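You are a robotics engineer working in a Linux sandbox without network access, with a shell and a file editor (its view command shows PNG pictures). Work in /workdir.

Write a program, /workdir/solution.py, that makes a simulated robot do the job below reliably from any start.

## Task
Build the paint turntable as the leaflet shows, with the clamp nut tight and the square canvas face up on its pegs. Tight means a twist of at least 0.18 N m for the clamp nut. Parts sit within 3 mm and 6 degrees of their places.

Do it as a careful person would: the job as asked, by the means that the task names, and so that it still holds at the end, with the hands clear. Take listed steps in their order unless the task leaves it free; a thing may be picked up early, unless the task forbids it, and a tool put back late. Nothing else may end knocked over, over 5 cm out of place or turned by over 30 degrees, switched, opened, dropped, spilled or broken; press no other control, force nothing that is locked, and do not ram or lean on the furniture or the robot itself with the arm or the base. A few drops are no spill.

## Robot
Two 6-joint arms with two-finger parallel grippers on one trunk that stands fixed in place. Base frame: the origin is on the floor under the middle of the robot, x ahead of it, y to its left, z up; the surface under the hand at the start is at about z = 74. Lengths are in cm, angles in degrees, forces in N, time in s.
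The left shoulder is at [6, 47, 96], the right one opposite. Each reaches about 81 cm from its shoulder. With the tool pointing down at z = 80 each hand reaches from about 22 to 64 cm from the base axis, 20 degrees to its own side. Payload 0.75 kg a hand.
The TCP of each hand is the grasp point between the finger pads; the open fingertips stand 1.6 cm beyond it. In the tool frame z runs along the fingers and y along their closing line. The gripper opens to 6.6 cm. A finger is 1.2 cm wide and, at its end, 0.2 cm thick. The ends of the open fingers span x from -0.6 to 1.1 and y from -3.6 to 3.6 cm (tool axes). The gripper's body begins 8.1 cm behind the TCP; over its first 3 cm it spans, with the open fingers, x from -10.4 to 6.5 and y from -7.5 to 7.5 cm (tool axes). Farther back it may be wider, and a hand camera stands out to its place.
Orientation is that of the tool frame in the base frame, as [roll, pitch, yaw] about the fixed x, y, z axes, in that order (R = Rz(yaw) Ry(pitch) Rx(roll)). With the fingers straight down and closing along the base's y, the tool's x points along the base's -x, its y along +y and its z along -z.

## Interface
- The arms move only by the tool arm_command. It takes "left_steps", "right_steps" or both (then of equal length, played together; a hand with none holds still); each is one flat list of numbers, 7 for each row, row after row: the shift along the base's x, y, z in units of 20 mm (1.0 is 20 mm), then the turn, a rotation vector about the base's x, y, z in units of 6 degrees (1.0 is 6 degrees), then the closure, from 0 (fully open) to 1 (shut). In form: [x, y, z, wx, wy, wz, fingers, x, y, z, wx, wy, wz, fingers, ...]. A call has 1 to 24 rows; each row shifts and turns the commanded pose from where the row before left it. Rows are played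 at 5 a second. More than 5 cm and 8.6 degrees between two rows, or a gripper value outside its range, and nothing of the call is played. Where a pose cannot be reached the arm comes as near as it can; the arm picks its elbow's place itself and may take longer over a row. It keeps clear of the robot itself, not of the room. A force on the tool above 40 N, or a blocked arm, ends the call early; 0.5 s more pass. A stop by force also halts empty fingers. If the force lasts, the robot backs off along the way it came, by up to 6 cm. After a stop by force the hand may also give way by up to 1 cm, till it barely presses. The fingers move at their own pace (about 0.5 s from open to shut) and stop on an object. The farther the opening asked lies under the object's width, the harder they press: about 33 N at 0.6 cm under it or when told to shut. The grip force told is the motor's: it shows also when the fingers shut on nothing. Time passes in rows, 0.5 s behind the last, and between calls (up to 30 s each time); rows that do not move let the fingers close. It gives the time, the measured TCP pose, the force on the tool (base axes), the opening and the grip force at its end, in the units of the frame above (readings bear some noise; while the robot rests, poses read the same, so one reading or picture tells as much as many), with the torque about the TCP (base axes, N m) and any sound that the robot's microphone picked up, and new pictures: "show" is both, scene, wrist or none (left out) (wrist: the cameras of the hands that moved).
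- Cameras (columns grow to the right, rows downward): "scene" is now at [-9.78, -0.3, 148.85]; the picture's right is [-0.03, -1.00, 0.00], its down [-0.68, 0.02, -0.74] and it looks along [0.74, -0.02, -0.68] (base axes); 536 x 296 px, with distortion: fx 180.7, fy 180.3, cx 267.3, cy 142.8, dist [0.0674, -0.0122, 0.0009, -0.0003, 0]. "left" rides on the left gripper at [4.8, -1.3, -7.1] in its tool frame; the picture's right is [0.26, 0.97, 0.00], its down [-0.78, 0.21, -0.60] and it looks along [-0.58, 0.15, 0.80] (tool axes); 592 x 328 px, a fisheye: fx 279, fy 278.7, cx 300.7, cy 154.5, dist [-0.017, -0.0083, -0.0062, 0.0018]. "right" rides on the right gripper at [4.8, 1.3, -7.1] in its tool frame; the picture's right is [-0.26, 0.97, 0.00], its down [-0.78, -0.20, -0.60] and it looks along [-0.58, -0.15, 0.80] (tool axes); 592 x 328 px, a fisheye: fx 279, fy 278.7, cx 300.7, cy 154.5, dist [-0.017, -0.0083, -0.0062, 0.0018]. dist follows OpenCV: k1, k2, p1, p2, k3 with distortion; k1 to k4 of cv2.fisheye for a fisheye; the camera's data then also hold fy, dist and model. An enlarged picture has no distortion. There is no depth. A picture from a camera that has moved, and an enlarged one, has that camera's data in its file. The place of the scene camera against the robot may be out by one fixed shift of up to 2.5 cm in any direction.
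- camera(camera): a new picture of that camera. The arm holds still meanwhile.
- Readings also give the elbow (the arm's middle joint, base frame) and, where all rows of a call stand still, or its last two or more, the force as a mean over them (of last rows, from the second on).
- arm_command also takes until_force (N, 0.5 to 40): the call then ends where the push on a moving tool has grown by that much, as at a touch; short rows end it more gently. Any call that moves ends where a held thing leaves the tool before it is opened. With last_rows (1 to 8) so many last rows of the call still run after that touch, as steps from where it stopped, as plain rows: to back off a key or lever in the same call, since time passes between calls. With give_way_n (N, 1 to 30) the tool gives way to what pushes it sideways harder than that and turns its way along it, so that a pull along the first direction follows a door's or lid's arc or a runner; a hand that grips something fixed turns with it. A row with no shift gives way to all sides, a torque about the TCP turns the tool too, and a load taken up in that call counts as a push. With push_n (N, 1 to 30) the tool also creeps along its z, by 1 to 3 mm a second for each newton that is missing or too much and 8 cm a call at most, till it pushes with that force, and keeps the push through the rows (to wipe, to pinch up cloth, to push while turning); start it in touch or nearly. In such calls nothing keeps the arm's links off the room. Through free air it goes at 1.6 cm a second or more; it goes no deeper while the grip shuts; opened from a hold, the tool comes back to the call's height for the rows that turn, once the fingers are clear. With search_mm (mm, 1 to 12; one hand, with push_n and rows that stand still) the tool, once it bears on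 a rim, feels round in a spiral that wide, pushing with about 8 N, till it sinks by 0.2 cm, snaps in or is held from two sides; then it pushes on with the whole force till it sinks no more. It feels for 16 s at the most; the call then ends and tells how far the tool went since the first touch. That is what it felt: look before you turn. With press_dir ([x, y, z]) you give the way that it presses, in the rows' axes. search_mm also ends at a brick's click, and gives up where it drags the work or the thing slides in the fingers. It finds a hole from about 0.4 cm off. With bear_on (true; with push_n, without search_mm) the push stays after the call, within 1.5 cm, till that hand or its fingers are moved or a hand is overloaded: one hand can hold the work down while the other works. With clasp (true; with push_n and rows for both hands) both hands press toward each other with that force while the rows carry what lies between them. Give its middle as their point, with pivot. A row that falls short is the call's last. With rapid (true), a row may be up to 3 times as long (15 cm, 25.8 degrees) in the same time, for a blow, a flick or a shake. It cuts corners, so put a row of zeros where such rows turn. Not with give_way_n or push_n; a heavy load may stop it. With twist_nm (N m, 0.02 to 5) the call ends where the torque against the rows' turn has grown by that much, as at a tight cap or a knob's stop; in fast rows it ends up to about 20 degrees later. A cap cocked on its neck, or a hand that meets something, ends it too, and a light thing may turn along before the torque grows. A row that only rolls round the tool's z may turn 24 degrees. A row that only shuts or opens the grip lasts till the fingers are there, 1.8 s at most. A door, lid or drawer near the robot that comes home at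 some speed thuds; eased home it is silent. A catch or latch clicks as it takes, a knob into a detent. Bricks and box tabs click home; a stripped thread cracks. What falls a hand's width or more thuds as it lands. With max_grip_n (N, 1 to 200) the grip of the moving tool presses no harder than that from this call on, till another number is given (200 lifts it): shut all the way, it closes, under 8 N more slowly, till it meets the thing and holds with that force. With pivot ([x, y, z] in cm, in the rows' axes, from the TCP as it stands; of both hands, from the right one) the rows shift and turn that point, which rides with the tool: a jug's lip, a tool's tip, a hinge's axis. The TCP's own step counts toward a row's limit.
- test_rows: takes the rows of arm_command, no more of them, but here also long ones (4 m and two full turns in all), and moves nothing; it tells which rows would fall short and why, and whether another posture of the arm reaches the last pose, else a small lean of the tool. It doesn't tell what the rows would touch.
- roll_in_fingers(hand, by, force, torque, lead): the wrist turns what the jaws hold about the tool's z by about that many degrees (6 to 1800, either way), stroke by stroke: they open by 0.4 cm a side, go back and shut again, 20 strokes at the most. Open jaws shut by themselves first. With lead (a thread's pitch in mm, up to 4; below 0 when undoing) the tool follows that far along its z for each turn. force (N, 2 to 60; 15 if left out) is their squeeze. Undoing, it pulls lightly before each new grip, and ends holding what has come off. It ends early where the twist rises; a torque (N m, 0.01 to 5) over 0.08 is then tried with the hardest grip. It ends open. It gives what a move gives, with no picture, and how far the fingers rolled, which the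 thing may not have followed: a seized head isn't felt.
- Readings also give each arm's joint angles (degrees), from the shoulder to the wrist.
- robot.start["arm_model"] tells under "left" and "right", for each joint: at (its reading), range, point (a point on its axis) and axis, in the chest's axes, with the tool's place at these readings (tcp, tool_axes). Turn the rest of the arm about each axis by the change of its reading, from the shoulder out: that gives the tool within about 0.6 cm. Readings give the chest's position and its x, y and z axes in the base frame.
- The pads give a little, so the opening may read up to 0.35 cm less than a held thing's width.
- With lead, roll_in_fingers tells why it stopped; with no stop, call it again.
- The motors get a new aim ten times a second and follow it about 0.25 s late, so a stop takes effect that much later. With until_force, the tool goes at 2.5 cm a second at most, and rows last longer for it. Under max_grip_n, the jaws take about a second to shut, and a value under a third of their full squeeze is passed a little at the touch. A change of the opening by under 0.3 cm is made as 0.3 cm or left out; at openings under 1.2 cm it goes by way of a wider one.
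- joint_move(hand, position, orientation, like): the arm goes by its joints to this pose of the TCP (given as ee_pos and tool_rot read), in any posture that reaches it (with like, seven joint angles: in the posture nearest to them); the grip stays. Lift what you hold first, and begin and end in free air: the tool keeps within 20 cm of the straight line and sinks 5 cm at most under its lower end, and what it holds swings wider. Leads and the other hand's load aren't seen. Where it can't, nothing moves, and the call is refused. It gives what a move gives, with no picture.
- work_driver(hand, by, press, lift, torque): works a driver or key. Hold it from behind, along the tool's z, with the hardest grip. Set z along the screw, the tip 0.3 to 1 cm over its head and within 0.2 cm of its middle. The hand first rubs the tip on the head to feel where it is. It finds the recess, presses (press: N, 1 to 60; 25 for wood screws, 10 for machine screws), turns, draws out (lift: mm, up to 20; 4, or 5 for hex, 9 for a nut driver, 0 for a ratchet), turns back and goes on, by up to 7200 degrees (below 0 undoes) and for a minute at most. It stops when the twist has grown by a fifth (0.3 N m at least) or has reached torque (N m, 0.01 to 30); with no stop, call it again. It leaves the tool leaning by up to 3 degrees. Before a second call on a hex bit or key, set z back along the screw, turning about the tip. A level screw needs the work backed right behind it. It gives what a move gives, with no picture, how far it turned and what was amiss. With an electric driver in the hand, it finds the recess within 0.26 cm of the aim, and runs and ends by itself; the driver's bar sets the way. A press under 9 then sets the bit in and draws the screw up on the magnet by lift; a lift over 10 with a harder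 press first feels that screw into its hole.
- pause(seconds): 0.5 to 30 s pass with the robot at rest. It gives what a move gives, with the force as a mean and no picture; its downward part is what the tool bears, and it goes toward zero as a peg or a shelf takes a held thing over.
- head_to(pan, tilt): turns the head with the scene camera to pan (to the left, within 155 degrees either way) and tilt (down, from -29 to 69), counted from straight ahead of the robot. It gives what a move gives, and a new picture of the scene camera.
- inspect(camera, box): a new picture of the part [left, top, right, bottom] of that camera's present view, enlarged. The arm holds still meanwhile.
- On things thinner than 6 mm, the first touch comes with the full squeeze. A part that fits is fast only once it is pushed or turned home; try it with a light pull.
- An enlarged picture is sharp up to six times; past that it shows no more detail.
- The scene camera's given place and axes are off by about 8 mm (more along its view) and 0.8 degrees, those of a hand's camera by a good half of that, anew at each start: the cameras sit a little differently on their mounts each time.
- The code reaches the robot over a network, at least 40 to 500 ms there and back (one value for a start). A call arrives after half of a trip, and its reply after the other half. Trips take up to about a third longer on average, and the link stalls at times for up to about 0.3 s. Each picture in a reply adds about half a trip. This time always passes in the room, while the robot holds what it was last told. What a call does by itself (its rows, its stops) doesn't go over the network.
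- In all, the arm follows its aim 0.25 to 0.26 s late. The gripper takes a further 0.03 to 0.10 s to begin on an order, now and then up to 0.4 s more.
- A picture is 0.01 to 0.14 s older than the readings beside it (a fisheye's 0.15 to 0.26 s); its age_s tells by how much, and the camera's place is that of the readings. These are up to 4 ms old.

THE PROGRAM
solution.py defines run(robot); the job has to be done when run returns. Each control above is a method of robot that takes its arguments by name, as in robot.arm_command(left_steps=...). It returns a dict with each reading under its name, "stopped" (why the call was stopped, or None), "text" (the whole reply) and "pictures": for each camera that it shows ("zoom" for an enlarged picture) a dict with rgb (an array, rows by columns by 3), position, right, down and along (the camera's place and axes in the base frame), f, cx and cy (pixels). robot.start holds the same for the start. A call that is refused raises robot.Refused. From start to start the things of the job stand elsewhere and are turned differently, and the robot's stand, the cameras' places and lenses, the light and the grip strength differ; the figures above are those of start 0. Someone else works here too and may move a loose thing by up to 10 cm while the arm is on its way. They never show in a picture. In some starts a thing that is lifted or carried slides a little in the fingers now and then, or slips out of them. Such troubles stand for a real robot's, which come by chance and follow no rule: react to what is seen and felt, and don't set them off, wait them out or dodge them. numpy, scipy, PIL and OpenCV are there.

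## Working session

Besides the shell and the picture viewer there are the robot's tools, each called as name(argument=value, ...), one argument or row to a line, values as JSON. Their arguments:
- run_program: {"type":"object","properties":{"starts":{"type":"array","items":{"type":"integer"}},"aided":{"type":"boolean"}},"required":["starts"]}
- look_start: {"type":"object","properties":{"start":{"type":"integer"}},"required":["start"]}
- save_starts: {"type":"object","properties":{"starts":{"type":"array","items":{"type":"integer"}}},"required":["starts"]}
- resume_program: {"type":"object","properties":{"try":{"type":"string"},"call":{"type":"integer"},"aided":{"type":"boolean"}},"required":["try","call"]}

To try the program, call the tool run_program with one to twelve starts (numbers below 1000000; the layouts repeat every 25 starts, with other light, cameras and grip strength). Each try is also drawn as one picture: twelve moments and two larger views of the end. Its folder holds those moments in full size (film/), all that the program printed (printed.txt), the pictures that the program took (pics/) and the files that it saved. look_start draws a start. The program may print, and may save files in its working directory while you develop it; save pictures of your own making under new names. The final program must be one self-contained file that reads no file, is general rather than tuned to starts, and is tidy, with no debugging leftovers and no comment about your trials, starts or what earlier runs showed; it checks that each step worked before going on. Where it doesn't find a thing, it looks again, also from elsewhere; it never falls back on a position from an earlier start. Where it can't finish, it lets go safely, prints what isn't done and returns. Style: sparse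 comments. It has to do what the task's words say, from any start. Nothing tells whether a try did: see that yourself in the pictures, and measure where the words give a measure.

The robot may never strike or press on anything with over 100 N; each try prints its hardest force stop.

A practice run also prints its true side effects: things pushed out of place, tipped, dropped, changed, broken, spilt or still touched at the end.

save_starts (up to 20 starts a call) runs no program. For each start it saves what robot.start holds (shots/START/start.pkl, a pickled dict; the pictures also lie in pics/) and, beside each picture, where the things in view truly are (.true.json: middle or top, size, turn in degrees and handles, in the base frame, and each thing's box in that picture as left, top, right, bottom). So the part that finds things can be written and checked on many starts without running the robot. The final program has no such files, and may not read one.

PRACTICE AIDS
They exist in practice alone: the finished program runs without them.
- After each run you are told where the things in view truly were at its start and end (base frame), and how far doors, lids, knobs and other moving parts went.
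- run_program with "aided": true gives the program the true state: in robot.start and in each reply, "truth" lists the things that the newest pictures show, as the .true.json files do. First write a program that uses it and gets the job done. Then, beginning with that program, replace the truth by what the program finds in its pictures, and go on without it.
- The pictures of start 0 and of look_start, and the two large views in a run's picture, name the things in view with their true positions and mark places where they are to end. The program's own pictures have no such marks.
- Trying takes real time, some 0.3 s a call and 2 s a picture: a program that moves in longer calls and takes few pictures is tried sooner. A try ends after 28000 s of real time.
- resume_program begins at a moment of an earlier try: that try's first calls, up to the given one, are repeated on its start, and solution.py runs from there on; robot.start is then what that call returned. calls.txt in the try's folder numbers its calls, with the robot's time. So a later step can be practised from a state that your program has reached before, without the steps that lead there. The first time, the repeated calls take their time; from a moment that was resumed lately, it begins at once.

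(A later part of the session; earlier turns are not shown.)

```bash
cd /workdir; cat src/i_build.py
```

```text
# ---------------------------------------------------------------- building

Leg = collections.namedtuple("Leg", "thing hand G tool seat by T")


def first(option):
    return option[0]


class Builder(Handler):

    def stages(self, thing):
        """Free places where a part may be set down for another grip."""
        kind, found = thing.kind, []
        spots = [apply(self.base, [x, y, 0]) for x, y in ((-10.5, 5.5), (-11, -1), (-5.5, 10.5), (-7.5, 7.5), (-8, 2), (2, 11))]
        spots += [apply(self.ground.board, [x, y, 0]) for x, y in ((-6, 20), (-5, 29), (-4, 38), (4, 24), (4, 34))]
        tilts = [] if kind is PEG else [np.eye(3)]
        if kind is PEG or kind is HUB and thing.T[2, 2] < 0.7:
            tilts += [turn(EZ * a * DEG) @ kind.rests[-1 if kind is PEG else 1] for a in range(0, 360, 60)]
        if kind.long:
            tilts = [turn(EZ * a * DEG) for a in (0, 45, 90, 135)]
        bodies = [body for body in self.bodies(thing) if body[0] not in (TABLE_MODEL, BOARD_MODEL, PLATE_MODEL)]
        for R in tilts:
            fitting = []
            for spot in spots:
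                T = self.ground.dropped(kind, pose(spot - R @ kind.middle, R))
                cloud = apply(T, kind.cloud)
                if np.ptp(self.ground.height(cloud * 1.0)) == 0 and clearance(np.c_[cloud, np.full(len(cloud), 1.2)][None], bodies)[0] > 0:
                    fitting.append(T)
            found += fitting if len(tilts) == 1 else fitting[:2] + fitting[2:][-2:]
        return found

    def route(self, kind, goals):
        """The first leg of the cheapest way to bring a part of this kind to any goal (a seat, and a turn of the turntable)."""
        known = {}

        def costs(node, hand, thing):
            if (id(node), hand) not in known:
                seat, by, T = node
                known[id(node), hand] = self.ways(hand, kind, T, 0.6 if seat else 1.2, None, thing, by)
            return known[id(node), hand]

        def legs(a, b, thing):
            for hand in self.hands:
                if np.isfinite(costs(a, hand, thing)[0]).any():
                    put, tools = costs(b, hand, thing)
                    total = costs(a, hand, thing)[0] + (1.5 * put + self.bother(hand, *b) if b[0] else put + 1.5)
                    yield total.min(), Leg(thing, hand, kind.grasps[total.argmin()], tools[total.argmin()], *b)

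        ends = [(seat, by, self.place_of(seat, by)) for seat, by in goals]
        starts = [(thing, (None, 0.0, thing.T)) for thing in self.found(kind)]
        best = min([option for thing, start in starts for end in ends for option in legs(start, end, thing)] + [(np.inf, None)], key=first)
        if best[0] < 4.5 or not starts or kind not in LOOSE:
            return best[1]
        thing, start = min(starts, key=lambda item: min(costs(item[1], hand, item[0])[0].min() for hand in self.hands))
        waiting = [(None, 0.0, T) for T in self.stages(thing)]
        reached, (cost, leg, node) = {}, (0.0, None, start)
        while cost + 1.5 < best[0]:
            for other in waiting:
                for more, step in legs(node, other, thing):
                    if cost + more < reached.get(id(other), (np.inf,))[0]:
                        reached[id(other)] = cost + more, leg or step, other
            if not reached:
                break
            cost, leg, node = reached.pop(id(min(reached.values(), key=first)[2]))
            waiting = [other for other in waiting if other is not node]
            best = min([best] + [(cost + more, leg) for end in ends for more, _ in legs(node, end, thing)], key=first)
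        print('route', best[0], len(known))  #dev
        return best[1]

    def snatch(self, thing):
        """A leg that takes a part by any grasp, only to set it down elsewhere."""
        grasps = thing.kind.grasps + SLANTING_GRASPS.get(thing.kind, [])
        slant = 0.15 * np.maximum(np.arange(len(grasps)) - len(thing.kind.grasps), 0)
        totals = [(self.ways(hand, thing.kind, thing.T, 1.2, grasps, thing)[0] + slant, hand) for hand in self.hands]
        total, hand = min(totals, key=lambda item: item[0].min())
        print('snatch', thing.kind.name, total)  #dev
        return Leg(thing, hand, grasps[total.argmin()], None, None, 0.0, None) if np.isfinite(total.min()) else None

    def detour(self, thing):
        """A leg that sets aside a part which has no way to its seat, or else a neighbour that hinders the hand."""
        leg, things = self.snatch(thing), self.things
        neighbours = [other for other in things if other is not thing and other.kind in LOOSE]
        for other in sorted(neighbours, key=lambda other: np.linalg.norm(other.middle - thing.middle))[:3]:
            if leg is None:
                self.things = [kept for kept in things if kept is not other]
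                hinders, self.things = self.snatch(thing), things
                leg = hinders and self.snatch(other)
        return leg

    def rakings(self, hand, thing):
        """Ways for shut fingers to draw one end of a lying arm toward the shoulder: cost, and tool poses."""
        end = min((apply(thing.T, [x, 0, ARM_HEIGHT / 2]) for x in (-7.4, 7.4)), key=lambda end: np.linalg.norm(end - hand.shoulder))
        way = flat(heading(thing.T[:3, 0]) + np.pi / 2)
        way *= np.sign(way @ (hand.shoulder - end))
        tips = end + np.outer(np.linspace(-3.3, 2.1, 10), way)
        tips[:, 2] = [self.ground.height(tip + lattice(0.9, 0.9, 0.9, 0)).max() + 0.48 for tip in tips]
        for lean, swivel, roll in itertools.product(range(0, 40, 3), (-30, -15, 0, 15, 30), (-90, 0, 90)):
            R = tool_axes(heading(end - hand.shoulder) + swivel * DEG, lean * DEG) @ about_z(roll * DEG)
            tools = [pose(tip - R @ FINGERTIP, R) for tip in [tips[0] + 4 * EZ, *tips, tips[-1] + 4 * EZ]]
            joints = [hand.joints(T) for T in tools]
            strain = max(hand.strain(q) for q in joints)
            if strain < 1:
                spare, free = self.room(hand, joints, hand.shape(0.0), self.standing() + self.rotor_bodies(), self.lying(thing))
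                behind, = self.room(hand, joints[:2], hand.shape(0.0), [(thing.kind.solid, thing.T)])
                if min(spare.min(), behind.min()) > 0:
                    yield 2 * strain - 4 * R[:, 2] @ way + 3 * ramp(free.min(), 1.0, -0.5) + ramp(behind.min(), 0.8, 0.1), tools

    def rake(self, thing):
        """Swings an arm that no grip can reach into a better place."""
        kind, hand = thing.kind, min(self.hands, key=lambda hand: np.linalg.norm(thing.middle - hand.shoulder))
        self.hover(hand, thing.middle, 9)
        before = thing.middle
        if not self.spot(hand.look(), thing, 13):
            self.ghosts.append(thing)
            raise Trouble(f"the {kind.name} is not where it was")
        if np.linalg.norm(thing.middle - before) > 2:
            return
        cost, tools = min([*self.rakings(hand, thing), (np.inf, None)], key=first)
        print('rake', cost, tools and tools[1])  #dev
        if tools is None:
            raise Trouble(f"the {kind.name} is out of reach")
        hand.closure = 1.0
        self.travel(hand, tools[0])
        hand.settle(tools[1], 0.15, weight=(1, 1, 1.5, 1, 1, 1), tries=4)
        hand.go(*tools[2:-1], step=1.0, free=False)
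        hand.go(shifted(tools[-3], 0.3 * EZ), tools[-1], step=1.5)
        self.survey()

    def set_aside(self, hand):
        """Sets the held part down on any free place, as level as the grip allows."""
        kind, options = hand.held.kind, [(np.inf, None, None)]
        for T, roll in itertools.product(self.stages(Thing(kind, hand.T @ hand.held.T)), (0, -10, 10, -20, 20, -32, 32)):
            T = self.ground.dropped(kind, T @ pose(R=turn(EX * roll * DEG)))
            (cost,), (tool,) = self.ways(hand, kind, T, 0.9 + hand.crooked(), [inv(hand.held.T)])
            options.append((cost + abs(roll) / 10, T, tool))
        cost, T, tool = min(options, key=first)
        print('set aside', cost, T)  #dev
        if np.isinf(cost):
            raise Trouble(f"there is no place to set the {kind.name} down")
        self.put_down(hand, T, tool)

    def bother(self, hand, seat, by, T):
        """The further cost of a goal: for turning the turntable, for a hole that the nut hides, and for a wall's slant."""
        outward, home = (point - self.base[:3, 3] for point in (T[:3, 3], hand.shoulder))
        behind = seat.kind is PEG and abs(wrap(heading(outward) - heading(home))) > 125 * DEG
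        return (0.7 + 0.2 * abs(by)) * (by != 0) + 2 * behind + 3 * angle_between(seat.T[:3, 2], EZ) * (seat.kind is WALL)

    def goals(self, seats):
        """For each eighth of a turn the seat that gets there soonest, and the turn that it takes."""
        kind, found = seats[0].kind, {}
        period = 8 if kind is PEG else 4 if kind.long else 2
        for k in (0, 1, -1, 2, -2, 3, -3, 4):
            for seat in seats:
                found.setdefault((round(heading(seat.T[:3, 0]) / (45 * DEG)) + k) % period, (seat, k * 45 * DEG))
        return list(found.values())

    def fetch(self, seats):
        """Takes a part so that it can be put in one of the seats, turning the turntable or changing the grip on the way."""
        kind, turns = seats[0].kind, 2 * (seats[0].kind in (BLUE, WASHER, NUT, PEG))
        if self.leg and self.leg.hand.held:
            return self.leg
        for _ in range(10):
            if kind in LOOSE and not self.found(kind):
                self.hunt(kind)
            if not self.found(kind):
                self.ghosts = []
                raise Trouble(f"the {kind.name} is not to be found")
            leg = self.route(kind, self.goals(seats) if turns else [(seat, 0.0) for seat in seats])
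            if leg is None and kind in LOOSE:
                leg = self.detour(self.found(kind)[0])
            if leg is None and kind in (YELLOW, BLUE):
                self.rake(self.found(kind)[0])
                continue
            if leg is None and not turns:
                raise Trouble(f"the {kind.name} is out of reach")
            if leg: print('leg', kind.name, leg.hand.name, leg.G[:3,3], *(() if leg.T is None else ('lean %.0f' % np.degrees(angle_between(leg.tool[:3,2],-EZ)), bool(leg.seat), np.degrees(leg.by), leg.T[:3,3])))  #dev
            if leg is None or leg.by:
                self.turn_to(heading(self.rotor[:3, 0]) + (leg.by if leg else 40 * DEG), 8 * DEG)
                turns -= 1
                continue
            if kind in LOOSE:
                self.park(self.other(leg.hand))
            if not self.pick(leg.hand, leg.thing, leg.G):
                continue
            if leg.T is None or leg.hand.crooked():
                self.set_aside(leg.hand)
            elif leg.seat is None:
                self.put_down(leg.hand, leg.T, leg.tool)
            else:
                self.leg = leg
                return leg
        raise Trouble(f"the {kind.name} cannot be taken")

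    def place_of(self, seat, by=0.0):
        return self.base @ self.rotor @ spin(by) @ seat.T if seat.turning else self.base @ seat.T

    def measure(self, hand, seat):
        """Measures the held part and its seat in the same pictures."""
        kind, T = hand.held.kind, hand.T @ hand.held.T
        if kind not in LOOSE:
            views = self.witnesses()
            self.last_view, self.last_wide = views[0], views[-1]  #dev
            if self.check_load(hand, views, self.rotor_bodies() + self.fixed_bodies() + self.lying(), 0.3, 2 * DEG) < 0.3:
                raise Trouble(f"the {kind.name} is not to be seen in the fingers")
            self.last_view, self.last_wide = views[0], views[-1]  #dev
            return
        mouth = apply(self.place_of(seat), EZ * seat.catch)
        part = lattice(1.8, 1.8, 1.8, 0) + kind.middle if kind.long else kind.solid.bounds.corners * 1.2
        wide, near = hand.look(), hand.look(np.vstack([apply(T, part), mouth + lattice(1.5, 1.5, 1.5, 0)]))
        self.check_load(hand, [wide, near] if kind.long else [near], self.rotor_bodies())
        self.check_base(hand, [wide] if seat.turning else [wide, near])
        if seat.turning:
            self.check_rotor(hand, [near] if len(self.on_rotor) == 1 else [wide, near], 10 * DEG)
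        self.last_view, self.last_wide = near, wide  #dev

    def aim(self, hand, seat):
        """The tool pose that seats the held part, how high the part stands over its seat, and whether it is in."""
        self.measure(hand, seat)
        self.note('', hand, seat)  #dev
        tool = self.aimed(hand, self.place_of(seat))
        feet = apply(hand.held.T, seat.kind.feet)
        misses = (apply(hand.T, feet) - apply(tool, feet)) @ level(self.place_of(seat), 0)[:3, :3]
        height = misses[:, 2].max()
        return tool, height, height < seat.safe and (np.abs(misses[:, :2]) < seat.within).all()

    def insert(self, hand, seat, tool):
        """Sets the held part into its seat. It is lifted and aimed anew when it lands on the rim, but never once it is in."""
        self.travel(hand, shifted(self.aimed(hand, self.place_of(seat), tool), EZ * (seat.entry + (1.8 if seat.kind in LOOSE else 2.8))))
        if seat.kind in (PEG, WASHER):
            hand.fingers(0, LIGHT_GRIP)
        tool, probe = self.aim(hand, seat)[0], max(seat.rest, seat.safe - 0.5)
        if seat.entry > seat.catch:
            hand.settle(shifted(tool, EZ * (seat.entry + 0.5)), 0.14, hand.held.T[:3, 3])
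            self.lower(hand, shifted(tool, EZ * (seat.catch + 0.45)), seat.entry - seat.catch - 0.45)
        for attempt in range(12):
            if attempt or seat.entry == seat.catch:
                hand.settle(shifted(tool, EZ * (seat.catch + 0.45)), 0.12, hand.held.T[:3, 3], (1, 1, 0.3) + seat.kind.lever)
            tool = self.aim(hand, seat)[0]
            aside = flat(2.4 * attempt) * 0.035 * np.sqrt(attempt) * (attempt > 1)
            self.lower(hand, shifted(tool, aside + probe * EZ), seat.catch - probe)
            tool, height, entered = self.aim(hand, seat)
            if entered:
                if height > seat.rest + 0.2:
                    self.lower(hand, shifted(tool, seat.rest * EZ), height)
                return
        raise Trouble(f"the {seat.kind.name} does not go in")

    def note(self, *what):  #dev
        pass  #dev
  #dev
    def shoves(self, hand, by):
        """Ways for shut fingers to push an arm round by an angle: cost, and tool poses from behind the arm to its end."""
        way, shape = np.sign(by), hand.shape(0.0)
        bare = shape * [1, 1, 1, 0]
        still = self.standing() + self.lying()
        arms = [heading(self.base[:3, :3] @ self.rotor[:3, :3] @ thing.T[:3, 0]) + side
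                for thing in self.on_rotor if thing.kind.long for side in (0, np.pi)]
        for arm, lean, swivel in itertools.product(arms, (0, 12, 24, 36), (0, -25, 25)):
            R = tool_axes(heading(self.base[:3, 3] - hand.shoulder) + swivel * DEG, lean * DEG)

            def tool(angle):
                return pose(apply(self.base, 5.0 * EZ) + 7.7 * flat(angle) - R @ FINGERTIP, R)

            ends = [hand.joints(tool(arm + by - way * a * DEG)) for a in range(42, 5, -2)]
            if max(hand.strain(ends[0]), hand.strain(ends[-1])) > 1:
                continue
            touching = self.room(hand, ends, bare, self.rotor_bodies(by))[0] < 0
            lag = (43 - 2 * touching.argmax()) * DEG
            turned = np.linspace(-way * 12 * DEG, by, int(abs(by) / (10 * DEG)) + 3)
            tools = [tool(arm + a - way * lag) for a in turned]
            joints = [hand.joints(T) for T in tools]
            strain = max(hand.strain(q) for q in joints + [hand.joints(shifted(tools[k], 6 * EZ)) for k in (0, -1)])
            if touching[0] or not touching.any() or strain > 1:
                continue
            ahead = [self.room(hand, [q], shape, self.rotor_bodies(a + way * 12 * DEG))[0] for q, a in zip(joints, turned)]
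            spare = min(self.room(hand, joints, shape, still)[0].min(), np.min(ahead))
            if spare > 0.2:
                yield 3 * strain + lean / 40 + 2 * ramp(spare, 1.0, 0.2) + 2 * lag, tools

    def sight_rotor(self, hand, scope):
        """Measures the turntable, and tells its two arms apart by their colours."""
        view = hand.look()
        self.check_base(hand, [view])
        if len(self.on_rotor) == 1:
            view = hand.look(apply(self.base @ self.rotor, HUB_MODEL.bounds.corners))
        score = self.check_rotor(hand, [view], scope if len(self.on_rotor) == 2 else min(scope, 46 * DEG))
        if len(self.on_rotor) > 2:
            along = np.array([(x, 0, FLANGE + ARM_HEIGHT) for x in np.arange(-8.4, 8.5, 0.4) if abs(x) > 2])
            blueness = []
            for angle in (0, np.pi / 2):
                uv = view.pixels(apply(self.base @ self.rotor @ spin(angle), along))
                colour = np.log(view.sample(view.rgb, uv[None])[0][view.usable(uv)] + 6.0)
                blueness.append(np.median(colour[:, 2] - colour[:, 0]) if len(colour) > 4 else 0)
            if blueness[0] > blueness[1] + 0.3:
                self.rotor = self.rotor @ spin(np.pi / 2)
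                for thing in self.on_rotor:
                    thing.T = spin(-np.pi / 2 * (thing.kind is PEG)) @ thing.T
        return score

    def turn_to(self, angle, within, period=2 * np.pi):
        """Pushes the turntable round till its yellow arm points the given way."""
        for _ in range(9):
            by = wrap(angle - heading(self.rotor[:3, 0]), period)
            if abs(by) < within:
                return
            by = np.clip(by, -100 * DEG, 100 * DEG)
            options = [(*shove, hand) for hand in self.hands for shove in self.shoves(hand, by)]
            if not options:
                raise Trouble("no hand can push the turntable round")
            cost, tools, hand = min(options, key=lambda option: option[0])
            print('shove', np.degrees(by), hand.name, cost, len(options))  #dev
            self.park(self.other(hand))
            hand.closure = 1.0
            self.travel(hand, shifted(tools[0], 6 * EZ))
            hand.go(*tools, step=1.2, free=False)
            hand.go(nudged(tools[-1], 0.7 * offset(tools[-2], tools[-1])), shifted(tools[-2], 7 * EZ), step=1.5, free=False)
            self.rotor = self.rotor @ spin(by)
            hand.fingers(OPENING)
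            self.sight_rotor(hand, 44 * DEG)
        raise Trouble("the turntable does not stay where it is turned")
```

```bash
cd /workdir; cat src/j_nut.py src/k_panels.py; cat head.py
```

```text
# ---------------------------------------------------------------- the clamp nut

QUARTER = np.pi / 2
PITCH, TIGHT = 0.125, 0.29
PUSHER, CRANK_LEVEL, CRANK_RADIUS, CRANK_RISE = np.array([0.2, 0, 0.3]), 5.9, 7.2, 3.3
SWEPT_MODEL = Solid([Round(HUB_SEAT + FLANGE, HUB_SEAT + FLANGE + ARM_HEIGHT, ARM_HALF + 0.2)])
Push = collections.namedtuple("Push", "home lean swivel roll end")


class Fitter(Builder):

    def sight_part(self, hand, seat, highest):
        """A part as it hangs at its seat, and how high."""
        kind, place = seat.kind, self.place_of(seat)
        part = lattice(2.5, 2.5, 2.5, 0) + kind.middle if kind.long else kind.solid.bounds.corners * 1.2
        wide, near = hand.look(), hand.look(np.vstack([apply(shifted(place, EZ * z), part) for z in (-0.5, highest)]))
        self.check_base(hand, [wide])
        if self.on_rotor:
            self.check_rotor(hand, [wide, near], 20 * DEG)
        place, views = self.place_of(seat), [wide, near] if kind.long else [near]
        screen = Group(self.rotor_bodies() + [(HAND_MODEL, self.other(hand).T)])
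        shifts = np.array([EZ * z for z in np.arange(-0.1, highest, 0.05)])
        starts = [place] + search(near, kind.solid, [place], shifts, int(near.f[0] / 150) + 1, 3, screen)
        sigma = play(place, place, [0.03, 0.03, 1.0, 0.05, 0.05, 0.03])
        fit = max((Fit(views, kind.solid, T, sigma, (int(near.f[0] / 100) + 4, 4), place, screen) for T in starts), key=lambda f: f.score)
        self.last_view = near  #dev
        return Thing(kind, fit.T, fit.score, True), fit.T[2, 3] - place[2, 3]

    def crank_pose(self, push, angle, rise=0.0, out=0.0):
        """The pusher at an angle round the spindle; it leans the more the farther that is from its shoulder."""
        lean = push.lean + 0.6 * push.lean * (1 - np.cos(angle - push.home))
        R = tool_axes(push.home + np.pi + push.swivel, lean) @ about_z(push.roll)
        return pose(apply(self.anchor, (CRANK_LEVEL + rise) * EZ) + (CRANK_RADIUS + out) * flat(angle) - R @ PUSHER, R)

    def crankings(self, holder, hand, nut):
        """Ways for one hand to hold the nut while the other pushes the arms round: cost, grip and push."""
        still, grips, pushes = self.standing() + self.lying(), [], []
        for G, S in itertools.product(NUT.grasps[-4:], NUT.turns):
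            joints = [holder.joints(shifted(nut @ S @ G, way)) for way in (0 * EZ, 4 * EZ)]
            strain = max(holder.strain(q) for q in joints)
            if strain < 1 and self.room(holder, joints, holder.shape(4.4), still + [(SWEPT_MODEL, self.base)])[0].min() > 0.05:
                grips.append((2 * strain, nut @ S @ G))
        home, shape = heading(hand.shoulder - self.base[:3, 3]), hand.shape(0.0)
        for lean, swivel, roll, end in itertools.product(range(20, 51, 5), (-25, -10, 0, 10, 25), (0, -90, 90, -130, 130), (25, 45, 60, 75)):
            push = Push(home, lean * DEG, swivel * DEG, roll * DEG, home + end * DEG)
            joints = [hand.joints(self.crank_pose(push, push.end - a * DEG, rise)) for a in range(0, 121, 30) for rise in (0, CRANK_RISE)]
            strain = max(hand.strain(q) for q in joints)
            if strain < 1:
                pushes.append((2 * strain + max(70 + swivel - end, 0) / 50, push, joints))
        for cost, push, joints in sorted(pushes, key=first)[:150]:
            points = hand.sweep(joints, shape)
            if clearance(points, still).min() > 0.5:
                for more, grip in sorted(grips, key=first)[:24]:
                    spare = clearance(points, holder.bodies(grip, 4.4)).min()
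                    if spare > 0.5:
                        yield cost + more + 3 * ramp(spare, 3.5, 0.5), grip, push

    def start_stroke(self, hand, push):
        """The way down behind the next arm, the angle at which it ends, and by how much the stroke turns that arm."""
        bare, arm = hand.shape(0.0) * [1, 1, 1, 0], heading((self.base @ self.rotor)[:3, 0])
        q = hand.joints(self.crank_pose(push, push.end))
        lag = next((a for a in np.arange(40, 4, -2) * DEG if self.room(hand, [q], bare, self.rotor_bodies(push.end + a - arm))[0][0] < 0), 0.2)
        by = (push.end + lag - arm - 20 * DEG) % QUARTER + 20 * DEG
        angle = push.end + lag - by - 38 * DEG
        way = [self.crank_pose(push, angle, rise) for rise in (CRANK_RISE, CRANK_RISE, 0)]
        if np.linalg.norm(apply(hand.T, PUSHER) - self.base[:3, 3]) > 18:
            self.travel(hand, way[0])
        return way, angle, by

    def way_back(self, push, angle):
        return [self.crank_pose(push, angle - a * DEG, rise) for a, rise in ((0, 0), (8, 0), (12, CRANK_RISE), (50, CRANK_RISE))]

    def quick_stroke(self, hand, push):
        way, angle, by = self.start_stroke(hand, push)
        arc = [self.crank_pose(push, a) for a in np.linspace(angle, push.end, int((push.end - angle) / (16 * DEG)) + 2)[1:]]
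        hand.go(*way, *arc, *self.way_back(push, push.end), step=2.6)
        self.rotor = self.rotor @ spin(by)

    def gentle_stroke(self, hand, push):
        """A stroke that ends when the nut is tight. Returns the greatest twist that the holding hand felt."""
        holder, (way, angle, by) = self.other(hand), self.start_stroke(hand, push)
        trim, twist, most = np.zeros(2), 0.0, 0.0
        while angle < push.end and most < TIGHT:
            angle = min(angle + (9 if twist > 0.1 else 22) * DEG, push.end)
            hand.go(*way, self.crank_pose(push, angle, *trim), step=2.0, free=False)
            way, at = [], apply(hand.T, PUSHER) - self.anchor[:3, 3]
            trim = np.clip(trim + 0.7 * np.array([CRANK_LEVEL - at[2], CRANK_RADIUS - np.hypot(*at[:2])]), -0.8, 0.8)
            twist = hand.reply[holder.name + "_wrist_torque"][2]
            if twist > 0.2:
                twist = np.mean([self.robot.pause(seconds=0.5)[holder.name + "_wrist_torque"][2] for _ in range(3)])
            most = max(most, twist)
            print('   push %.0f lag %.0f z %.2f r %.2f twist %.2f' % ((push.end - angle) / DEG, wrap(angle - heading(at)) / DEG, at[2], np.hypot(*at[:2]), twist))  #dev
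        short = wrap(push.end - heading(at))
        hand.go(*self.way_back(push, push.end - short - 6 * DEG), step=2.6)
        self.rotor = self.rotor @ spin(by - short)
        self.check_rotor(holder, [holder.look()], 45 * DEG)
        return most

    def tighten(self):
        """Holds the nut still and cranks the arms round under it."""
        for holder in self.right, self.left:
            hand = self.other(holder)
            options = list(self.crankings(holder, hand, self.place_of(NUT_SEAT)))
            if options:
                break
        else:
            raise Trouble("the hands cannot share the room at the nut")
        _, grip, push = min(options, key=first)
        print(holder.name, np.degrees(push) - [0, 0, 0, 0, push.home / DEG])  #dev
        reach = pose(grip[:3, 3] - self.place_of(NUT_SEAT)[:3, 3], grip[:3, :3])
        self.park(hand)
        holder.closure, hand.closure = 1 - 4.5 / OPENING, 1.0
        self.travel(holder, shifted(grip, EZ + 5 * retreat(grip)))
        self.sight_rotor(holder, QUARTER)
        heights, twist = [], 0.0
        while twist < TIGHT:
            nut, height = self.sight_part(holder, NUT_SEAT, 1.2)
            heights.append(height)
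            if nut.score < 0.2 or len(heights) > 4 and heights[-5] - height < 0.1:
                break
            grip = shifted(reach, self.place_of(NUT_SEAT)[:3, 3] + EZ * (height - 0.08))
            holder.settle(grip, 0.1, free=False)
            holder.fingers(0)
            quick = int(np.clip((height - 0.17) / (PITCH / 4), 0, 7))
            for _ in range(quick):
                self.quick_stroke(hand, push)
            for _ in range(3 * (not quick)):
                if twist < TIGHT:
                    twist = max(twist, self.gentle_stroke(hand, push))
            print('crank', heights[-1], quick, twist, self.robot.n)  #dev
            holder.fingers(4.5)
        holder.go(shifted(holder.T, 4.5 * retreat(grip)), step=1.5)
        self.park(hand)
        self.sight_rotor(holder, QUARTER)
        if twist < TIGHT - 0.04 or self.sight_part(holder, NUT_SEAT, 1.2)[1] > 0.2:
            raise Trouble("the clamp nut does not get tight")


# ---------------------------------------------------------------- canvas and walls

CANVAS_LEVEL = FLANGE + ARM_HEIGHT - PIN + SHOULDER


def canvas_seat(side, tilt):
    """The canvas on its pegs, hinged up about the two that lie across from the given side."""
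    hinge = spin((side + 0.5) * QUARTER) @ pose([-5.65, 0, CANVAS_LEVEL])
    return Seat(CANVAS, hinge @ pose(R=about_y(-tilt)) @ pose([5.65, 0, 0]), 1.1, 1.1, 0.5, 0.2)


def wall_seat(side, tilt=0.0):
    """A wall in its slots, or standing in their mouths with its top leaning inward."""
    if not tilt:
        return Seat(WALL, spin(side * QUARTER) @ pose([0, SLOT, PLATE]), 2.8, 2.8, 2.2, 0.2, False)
    return Seat(WALL, spin(side * QUARTER) @ pose([0, SLOT, POST - 0.22], turn(EX * tilt)), 0.3, 0.3, 0.45, -0.05, False, (0.22, 0.3))


CANVAS_SEAT = canvas_seat(0, 0.0)


class Finisher(Fitter):

    def sight_built(self, views, seat, highest):
        """A part as it lies at its seat in pictures from afar."""
        kind, place = seat.kind, self.place_of(seat)
        screen = Group([body for body in self.fixed_bodies() + self.rotor_bodies() + self.lying()
                        if body[0] is not kind.solid or np.linalg.norm(body[1][:3, 3] - place[:3, 3]) > 1])
        pitched = [place @ pose(R=about_y(a * DEG)) for a in ((0, -3, 3, -6, 6) if kind is WALL else (0,))]
        starts = [place] + search(views[0], kind.solid, pitched, lattice(0.15, 0, 0, highest / 2) + EZ * highest / 2, 2, 3, screen)
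        sigma = play(place, place, [0.3 if kind is CANVAS else 0.15] * 2 + [0.6, 0.04, 0.05, 0.05])
        fit = max((Fit(views, kind.solid, T, sigma, (5, 3), place, screen) for T in starts), key=lambda f: f.score)
        self.last_view, self.last_wide = views[0], views[-1]  #dev
        return Thing(kind, fit.T, fit.score, True)

    def canvas_miss(self):
        """The shift and turn by which the canvas misses its place, or None if it is not there."""
        canvas = self.sight_built(self.witnesses(), CANVAS_SEAT, 1.2)
        return offset(canvas.T, self.place_of(CANVAS_SEAT)) if canvas.score > 0.4 else None

    def canvas_lies(self):
        """Whether the canvas lies right. One that lies askew on its pegs is noted, to be taken again."""
        self.things = [thing for thing in self.things if not thing.stray]
        miss = self.canvas_miss()
        if miss is None:
            return False
        if np.hypot(*miss[:2]) < 0.27 and np.hypot(*miss[3:5]) < 2.5 * DEG:
            self.on_rotor.append(Thing(CANVAS, CANVAS_SEAT.T))
            return True
        self.things.append(Thing(CANVAS, shifted(self.place_of(self.leg.seat), miss[:3]), stray=True))
        return False

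    def lay_canvas(self):
        """Lays the canvas on its pegs. It shifts as the fingers open, so they take it again till it lies in the middle."""
        if self.leg and not self.leg.hand.held and self.canvas_lies():
            return
        self.rotor = pose(EZ * HUB_SEAT) @ spin(heading(self.rotor[:3, 0]))
        leg = self.fetch([canvas_seat(side, 9 * DEG) for side in range(4)])
        hand, seat, bias = leg.hand, leg.seat, np.zeros(3)
        self.insert(hand, seat, leg.tool)
        for tries_left in range(5, -1, -1):
            held, goal = hand.held, shifted(self.place_of(seat), bias + seat.rest * EZ)
            hand.settle(self.aimed(hand, goal), 0.07, held.T[:3, 3], (1, 1, 0.7) + CANVAS.lever, 4, False)
            hand.held = None
            for gap in (2.4, 3.2, 4.0):
                hand.fingers(gap)
            miss = self.canvas_miss()
            if miss is None or np.hypot(*miss[:2]) < 0.17 and np.hypot(*miss[3:5]) < 2 * DEG or not tries_left:
                break
            bias = np.clip(bias - 0.8 * miss[:3] * [1, 1, 0], -0.3, 0.3)
            hand.fingers(0, SOFT_GRIP)
            hand.fingers(0)
            hand.held = held
            self.aim(hand, seat)
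        hand.held = held
        self.let_go(hand, 4.4)
        self.things.append(Thing(CANVAS, self.place_of(CANVAS_SEAT), stray=True))
        self.park(hand)
        if not self.canvas_lies():
            raise Trouble("the canvas does not lie right on its pegs")

    def right_wall(self, hand, side):
        """Opens the fingers to a fork and pushes a leaning wall upright, so that it slides down its slots."""
        foot, gap = self.base @ wall_seat(side, 1e-6).T, 1.8
        wall = hand.T @ hand.held.T
        tilt, inward = angle_between(wall[:3, 2], foot[:3, 2]), -np.sign(hand.T[:3, 1] @ foot[:3, 1])
        tip = FINGERTIP + EY * inward * gap / 2
        axis, start = foot[:3, 0], apply(hand.T, FINGERTIP + EY * inward * 0.15)
        for extra in (0, 0.25, 0.5, 0.75, 1.0):
            way = []
            for angle in np.linspace(0, tilt, 9):
                R = turn(axis * angle * extra) @ hand.T[:3, :3]
                way.append(pose(foot[:3, 3] + turn(-axis * angle) @ (start - foot[:3, 3]) - R @ tip, R))
            if hand.strain(hand.joints(way[-1])) < 0.8:
                break
        print('righting', np.degrees(tilt), extra, hand.strain(hand.joints(way[-1])))  #dev
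        hand.held = None
        hand.fingers(gap)
        hand.go(*way, step=1.0, free=False)
        hand.go(shifted(hand.T, retreat(hand.T) * 4.5), step=1.5, free=False)

    def wall_stands(self, side):
        """Whether a wall is down in its slots. One that hangs in them is noted, to be taken again."""
        seat, self.things = wall_seat(side), [thing for thing in self.things if not thing.stray]
        wall = self.sight_built(self.witnesses(), seat, 3.0)
        if wall.score < 0.5:
            return False
        if (apply(inv(self.place_of(seat)) @ wall.T, WALL.feet)[:, 2] < 0.35).all():
            self.on_base.append(Thing(WALL, seat.T))
            return True
        self.things.append(wall)
        return False

    def stand_wall(self, side):
        if self.leg and not self.leg.hand.held and self.wall_stands(side):
            return
        leg = self.fetch([wall_seat(side, tilt * DEG) for tilt in (0, 10, 15, 20, 25, 30)])
        self.insert(leg.hand, leg.seat, leg.tool)
        self.right_wall(leg.hand, side) if leg.seat.T[2, 2] < 0.999 else self.let_go(leg.hand)
        if not self.wall_stands(side):
            raise Trouble("the wall does not stand in its slots")


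import sys,time; sys.path.insert(0,'/workdir')
from dev import *
TRUE={'thrust bearing':'bearing','hub':'hub','yellow arm':'arm','blue arm':'arm','washer':'washer','clamp nut':'nut','peg':'peg','canvas':'square canvas','wall':'wall'}
def near_truth(b,kind,T,r): return [t for t in truth_of(b,TRUE[kind.name]) if np.linalg.norm(t[0]-apply(T,kind.middle))<r]
def note(b,tag,h,seat):
    T=h.T@h.held.T; G=seat.kind.nearest(b.place_of(seat),T)
    print(' *',b.robot.n,tag,seat.kind.name,show(offset(T,G)),'%.2f'%h.held.score,'gap',h.gap,apply(T,seat.kind.middle),near_truth(b,seat.kind,T,2.5))
    keep(b.last_view,f'{b.robot.n}_{tag}',(seat.kind.solid,T),(Group(b.turning_parts()),b.base@b.rotor) if seat.turning else (Group(b.fixed_parts()),b.base))
    if seat.kind not in LOOSE: keep(b.last_wide,f'{b.robot.n}_{tag}w',(seat.kind.solid,T),(Group(b.fixed_parts()),b.base))
Builder.note=note
def _sp(s,a,r):
    keep(s.last_view,f'{s.robot.n}_sight',(a[1].kind.solid,r[0].T))
    return f'{s.robot.n} {a[1].kind.name} h %.2f score %.2f'%(r[1],r[0].score)+str(near_truth(s,a[1].kind,r[0].T,4))
def _sb(s,a,r):
    tag=f'{s.robot.n}_built{int(r.T[0,3])}{int(r.T[1,3])}'
    keep(s.last_view,tag,(r.kind.solid,r.T))
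    if len(a[0])>1: keep(s.last_wide,tag+'w',(r.kind.solid,r.T))
    return f'{s.robot.n} {r.kind.name} {show(offset(r.T,s.place_of(a[1])))} score %.2f'%r.score+str(r.middle)+str(near_truth(s,r.kind,r.T,4))
def _pk(s,a,r):
    h=a[0]
    if r: keep(s.last_view,f'{s.robot.n}_held',(h.held.kind.solid,h.T@h.held.T))
    return f'{s.robot.n} {r}'+(f' gap {h.gap} score %.2f crooked {h.crooked()} '%h.held.score+str(show(offset(h.held.T,inv(a[2])))) if r else '')
def _spot(s,a,r):
    if not r or a[1].kind.long: keep(a[0],f'{s.robot.n}_spot',(a[1].kind.solid,a[1].T))
    return f'{s.robot.n} '+a[1].kind.name+' '+str(r)+' %.2f'%a[1].score+str(a[1].middle)+' tilt %.0f'%(angle_between(a[1].T[:3,2],EZ)/DEG)+str(near_truth(s,a[1].kind,a[1].T,3))
class Tee:
    def __init__(s): s.f=open('log.txt','w',1); s.out=sys.stdout; s.short=[]
    def write(s,t): s.f.write(t)
    def flush(s): s.f.flush()
def watchers():
    watch(Fitter,'sight_part',_sp); watch(Finisher,'sight_built',_sb); watch(Handler,'pick',_pk); watch(Handler,'spot',_spot)
    watch(Handler,'check_base',lambda s,a,r:'%.2f'%r+str(show(offset(s.base,s.anchor))))
    watch(Handler,'check_rotor',lambda s,a,r:'%.2f'%r+str(show(offset(s.rotor,pose()))))
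    watch(Handler,'press',lambda s,a,r:'%.2f'%r)
    watch(Handler,'survey',lambda s,a,r:' '.join('%s%s%.2f'%(t.kind.name[:4],t.middle.round(1),t.score) for t in s.things if t.kind in LOOSE))
def logged(robot,body):
    import traceback,resource
    tee=sys.stdout=Tee(); t0=time.time(); spy=Spy(robot); watchers()
    try: body(spy)
    except Exception: traceback.print_exc(file=sys.stdout)
    sys.stdout=tee.out; tee.f.close()
    lines=[l[:110] for l in open('log.txt').read().split('\n') if l.startswith(('Setback','Traceback','Not done','The turn','RESULT'))]
    print('\n'.join(lines[:7]+lines[7:][-1:]))
    print('calls',spy.n,'clock',spy.clock,'real %.0f cpu %.0f mem %d'%(time.time()-t0,time.process_time(),resource.getrusage(0).ru_maxrss/1000))
_run=run
def full(robot):
    f=Job.persist; count=[0]
    def persist(s,*a):
        r=f(s,*a); save(s,f's{count[0]}'); count[0]+=1; return r
    Job.persist=persist
    logged(robot,_run)
```

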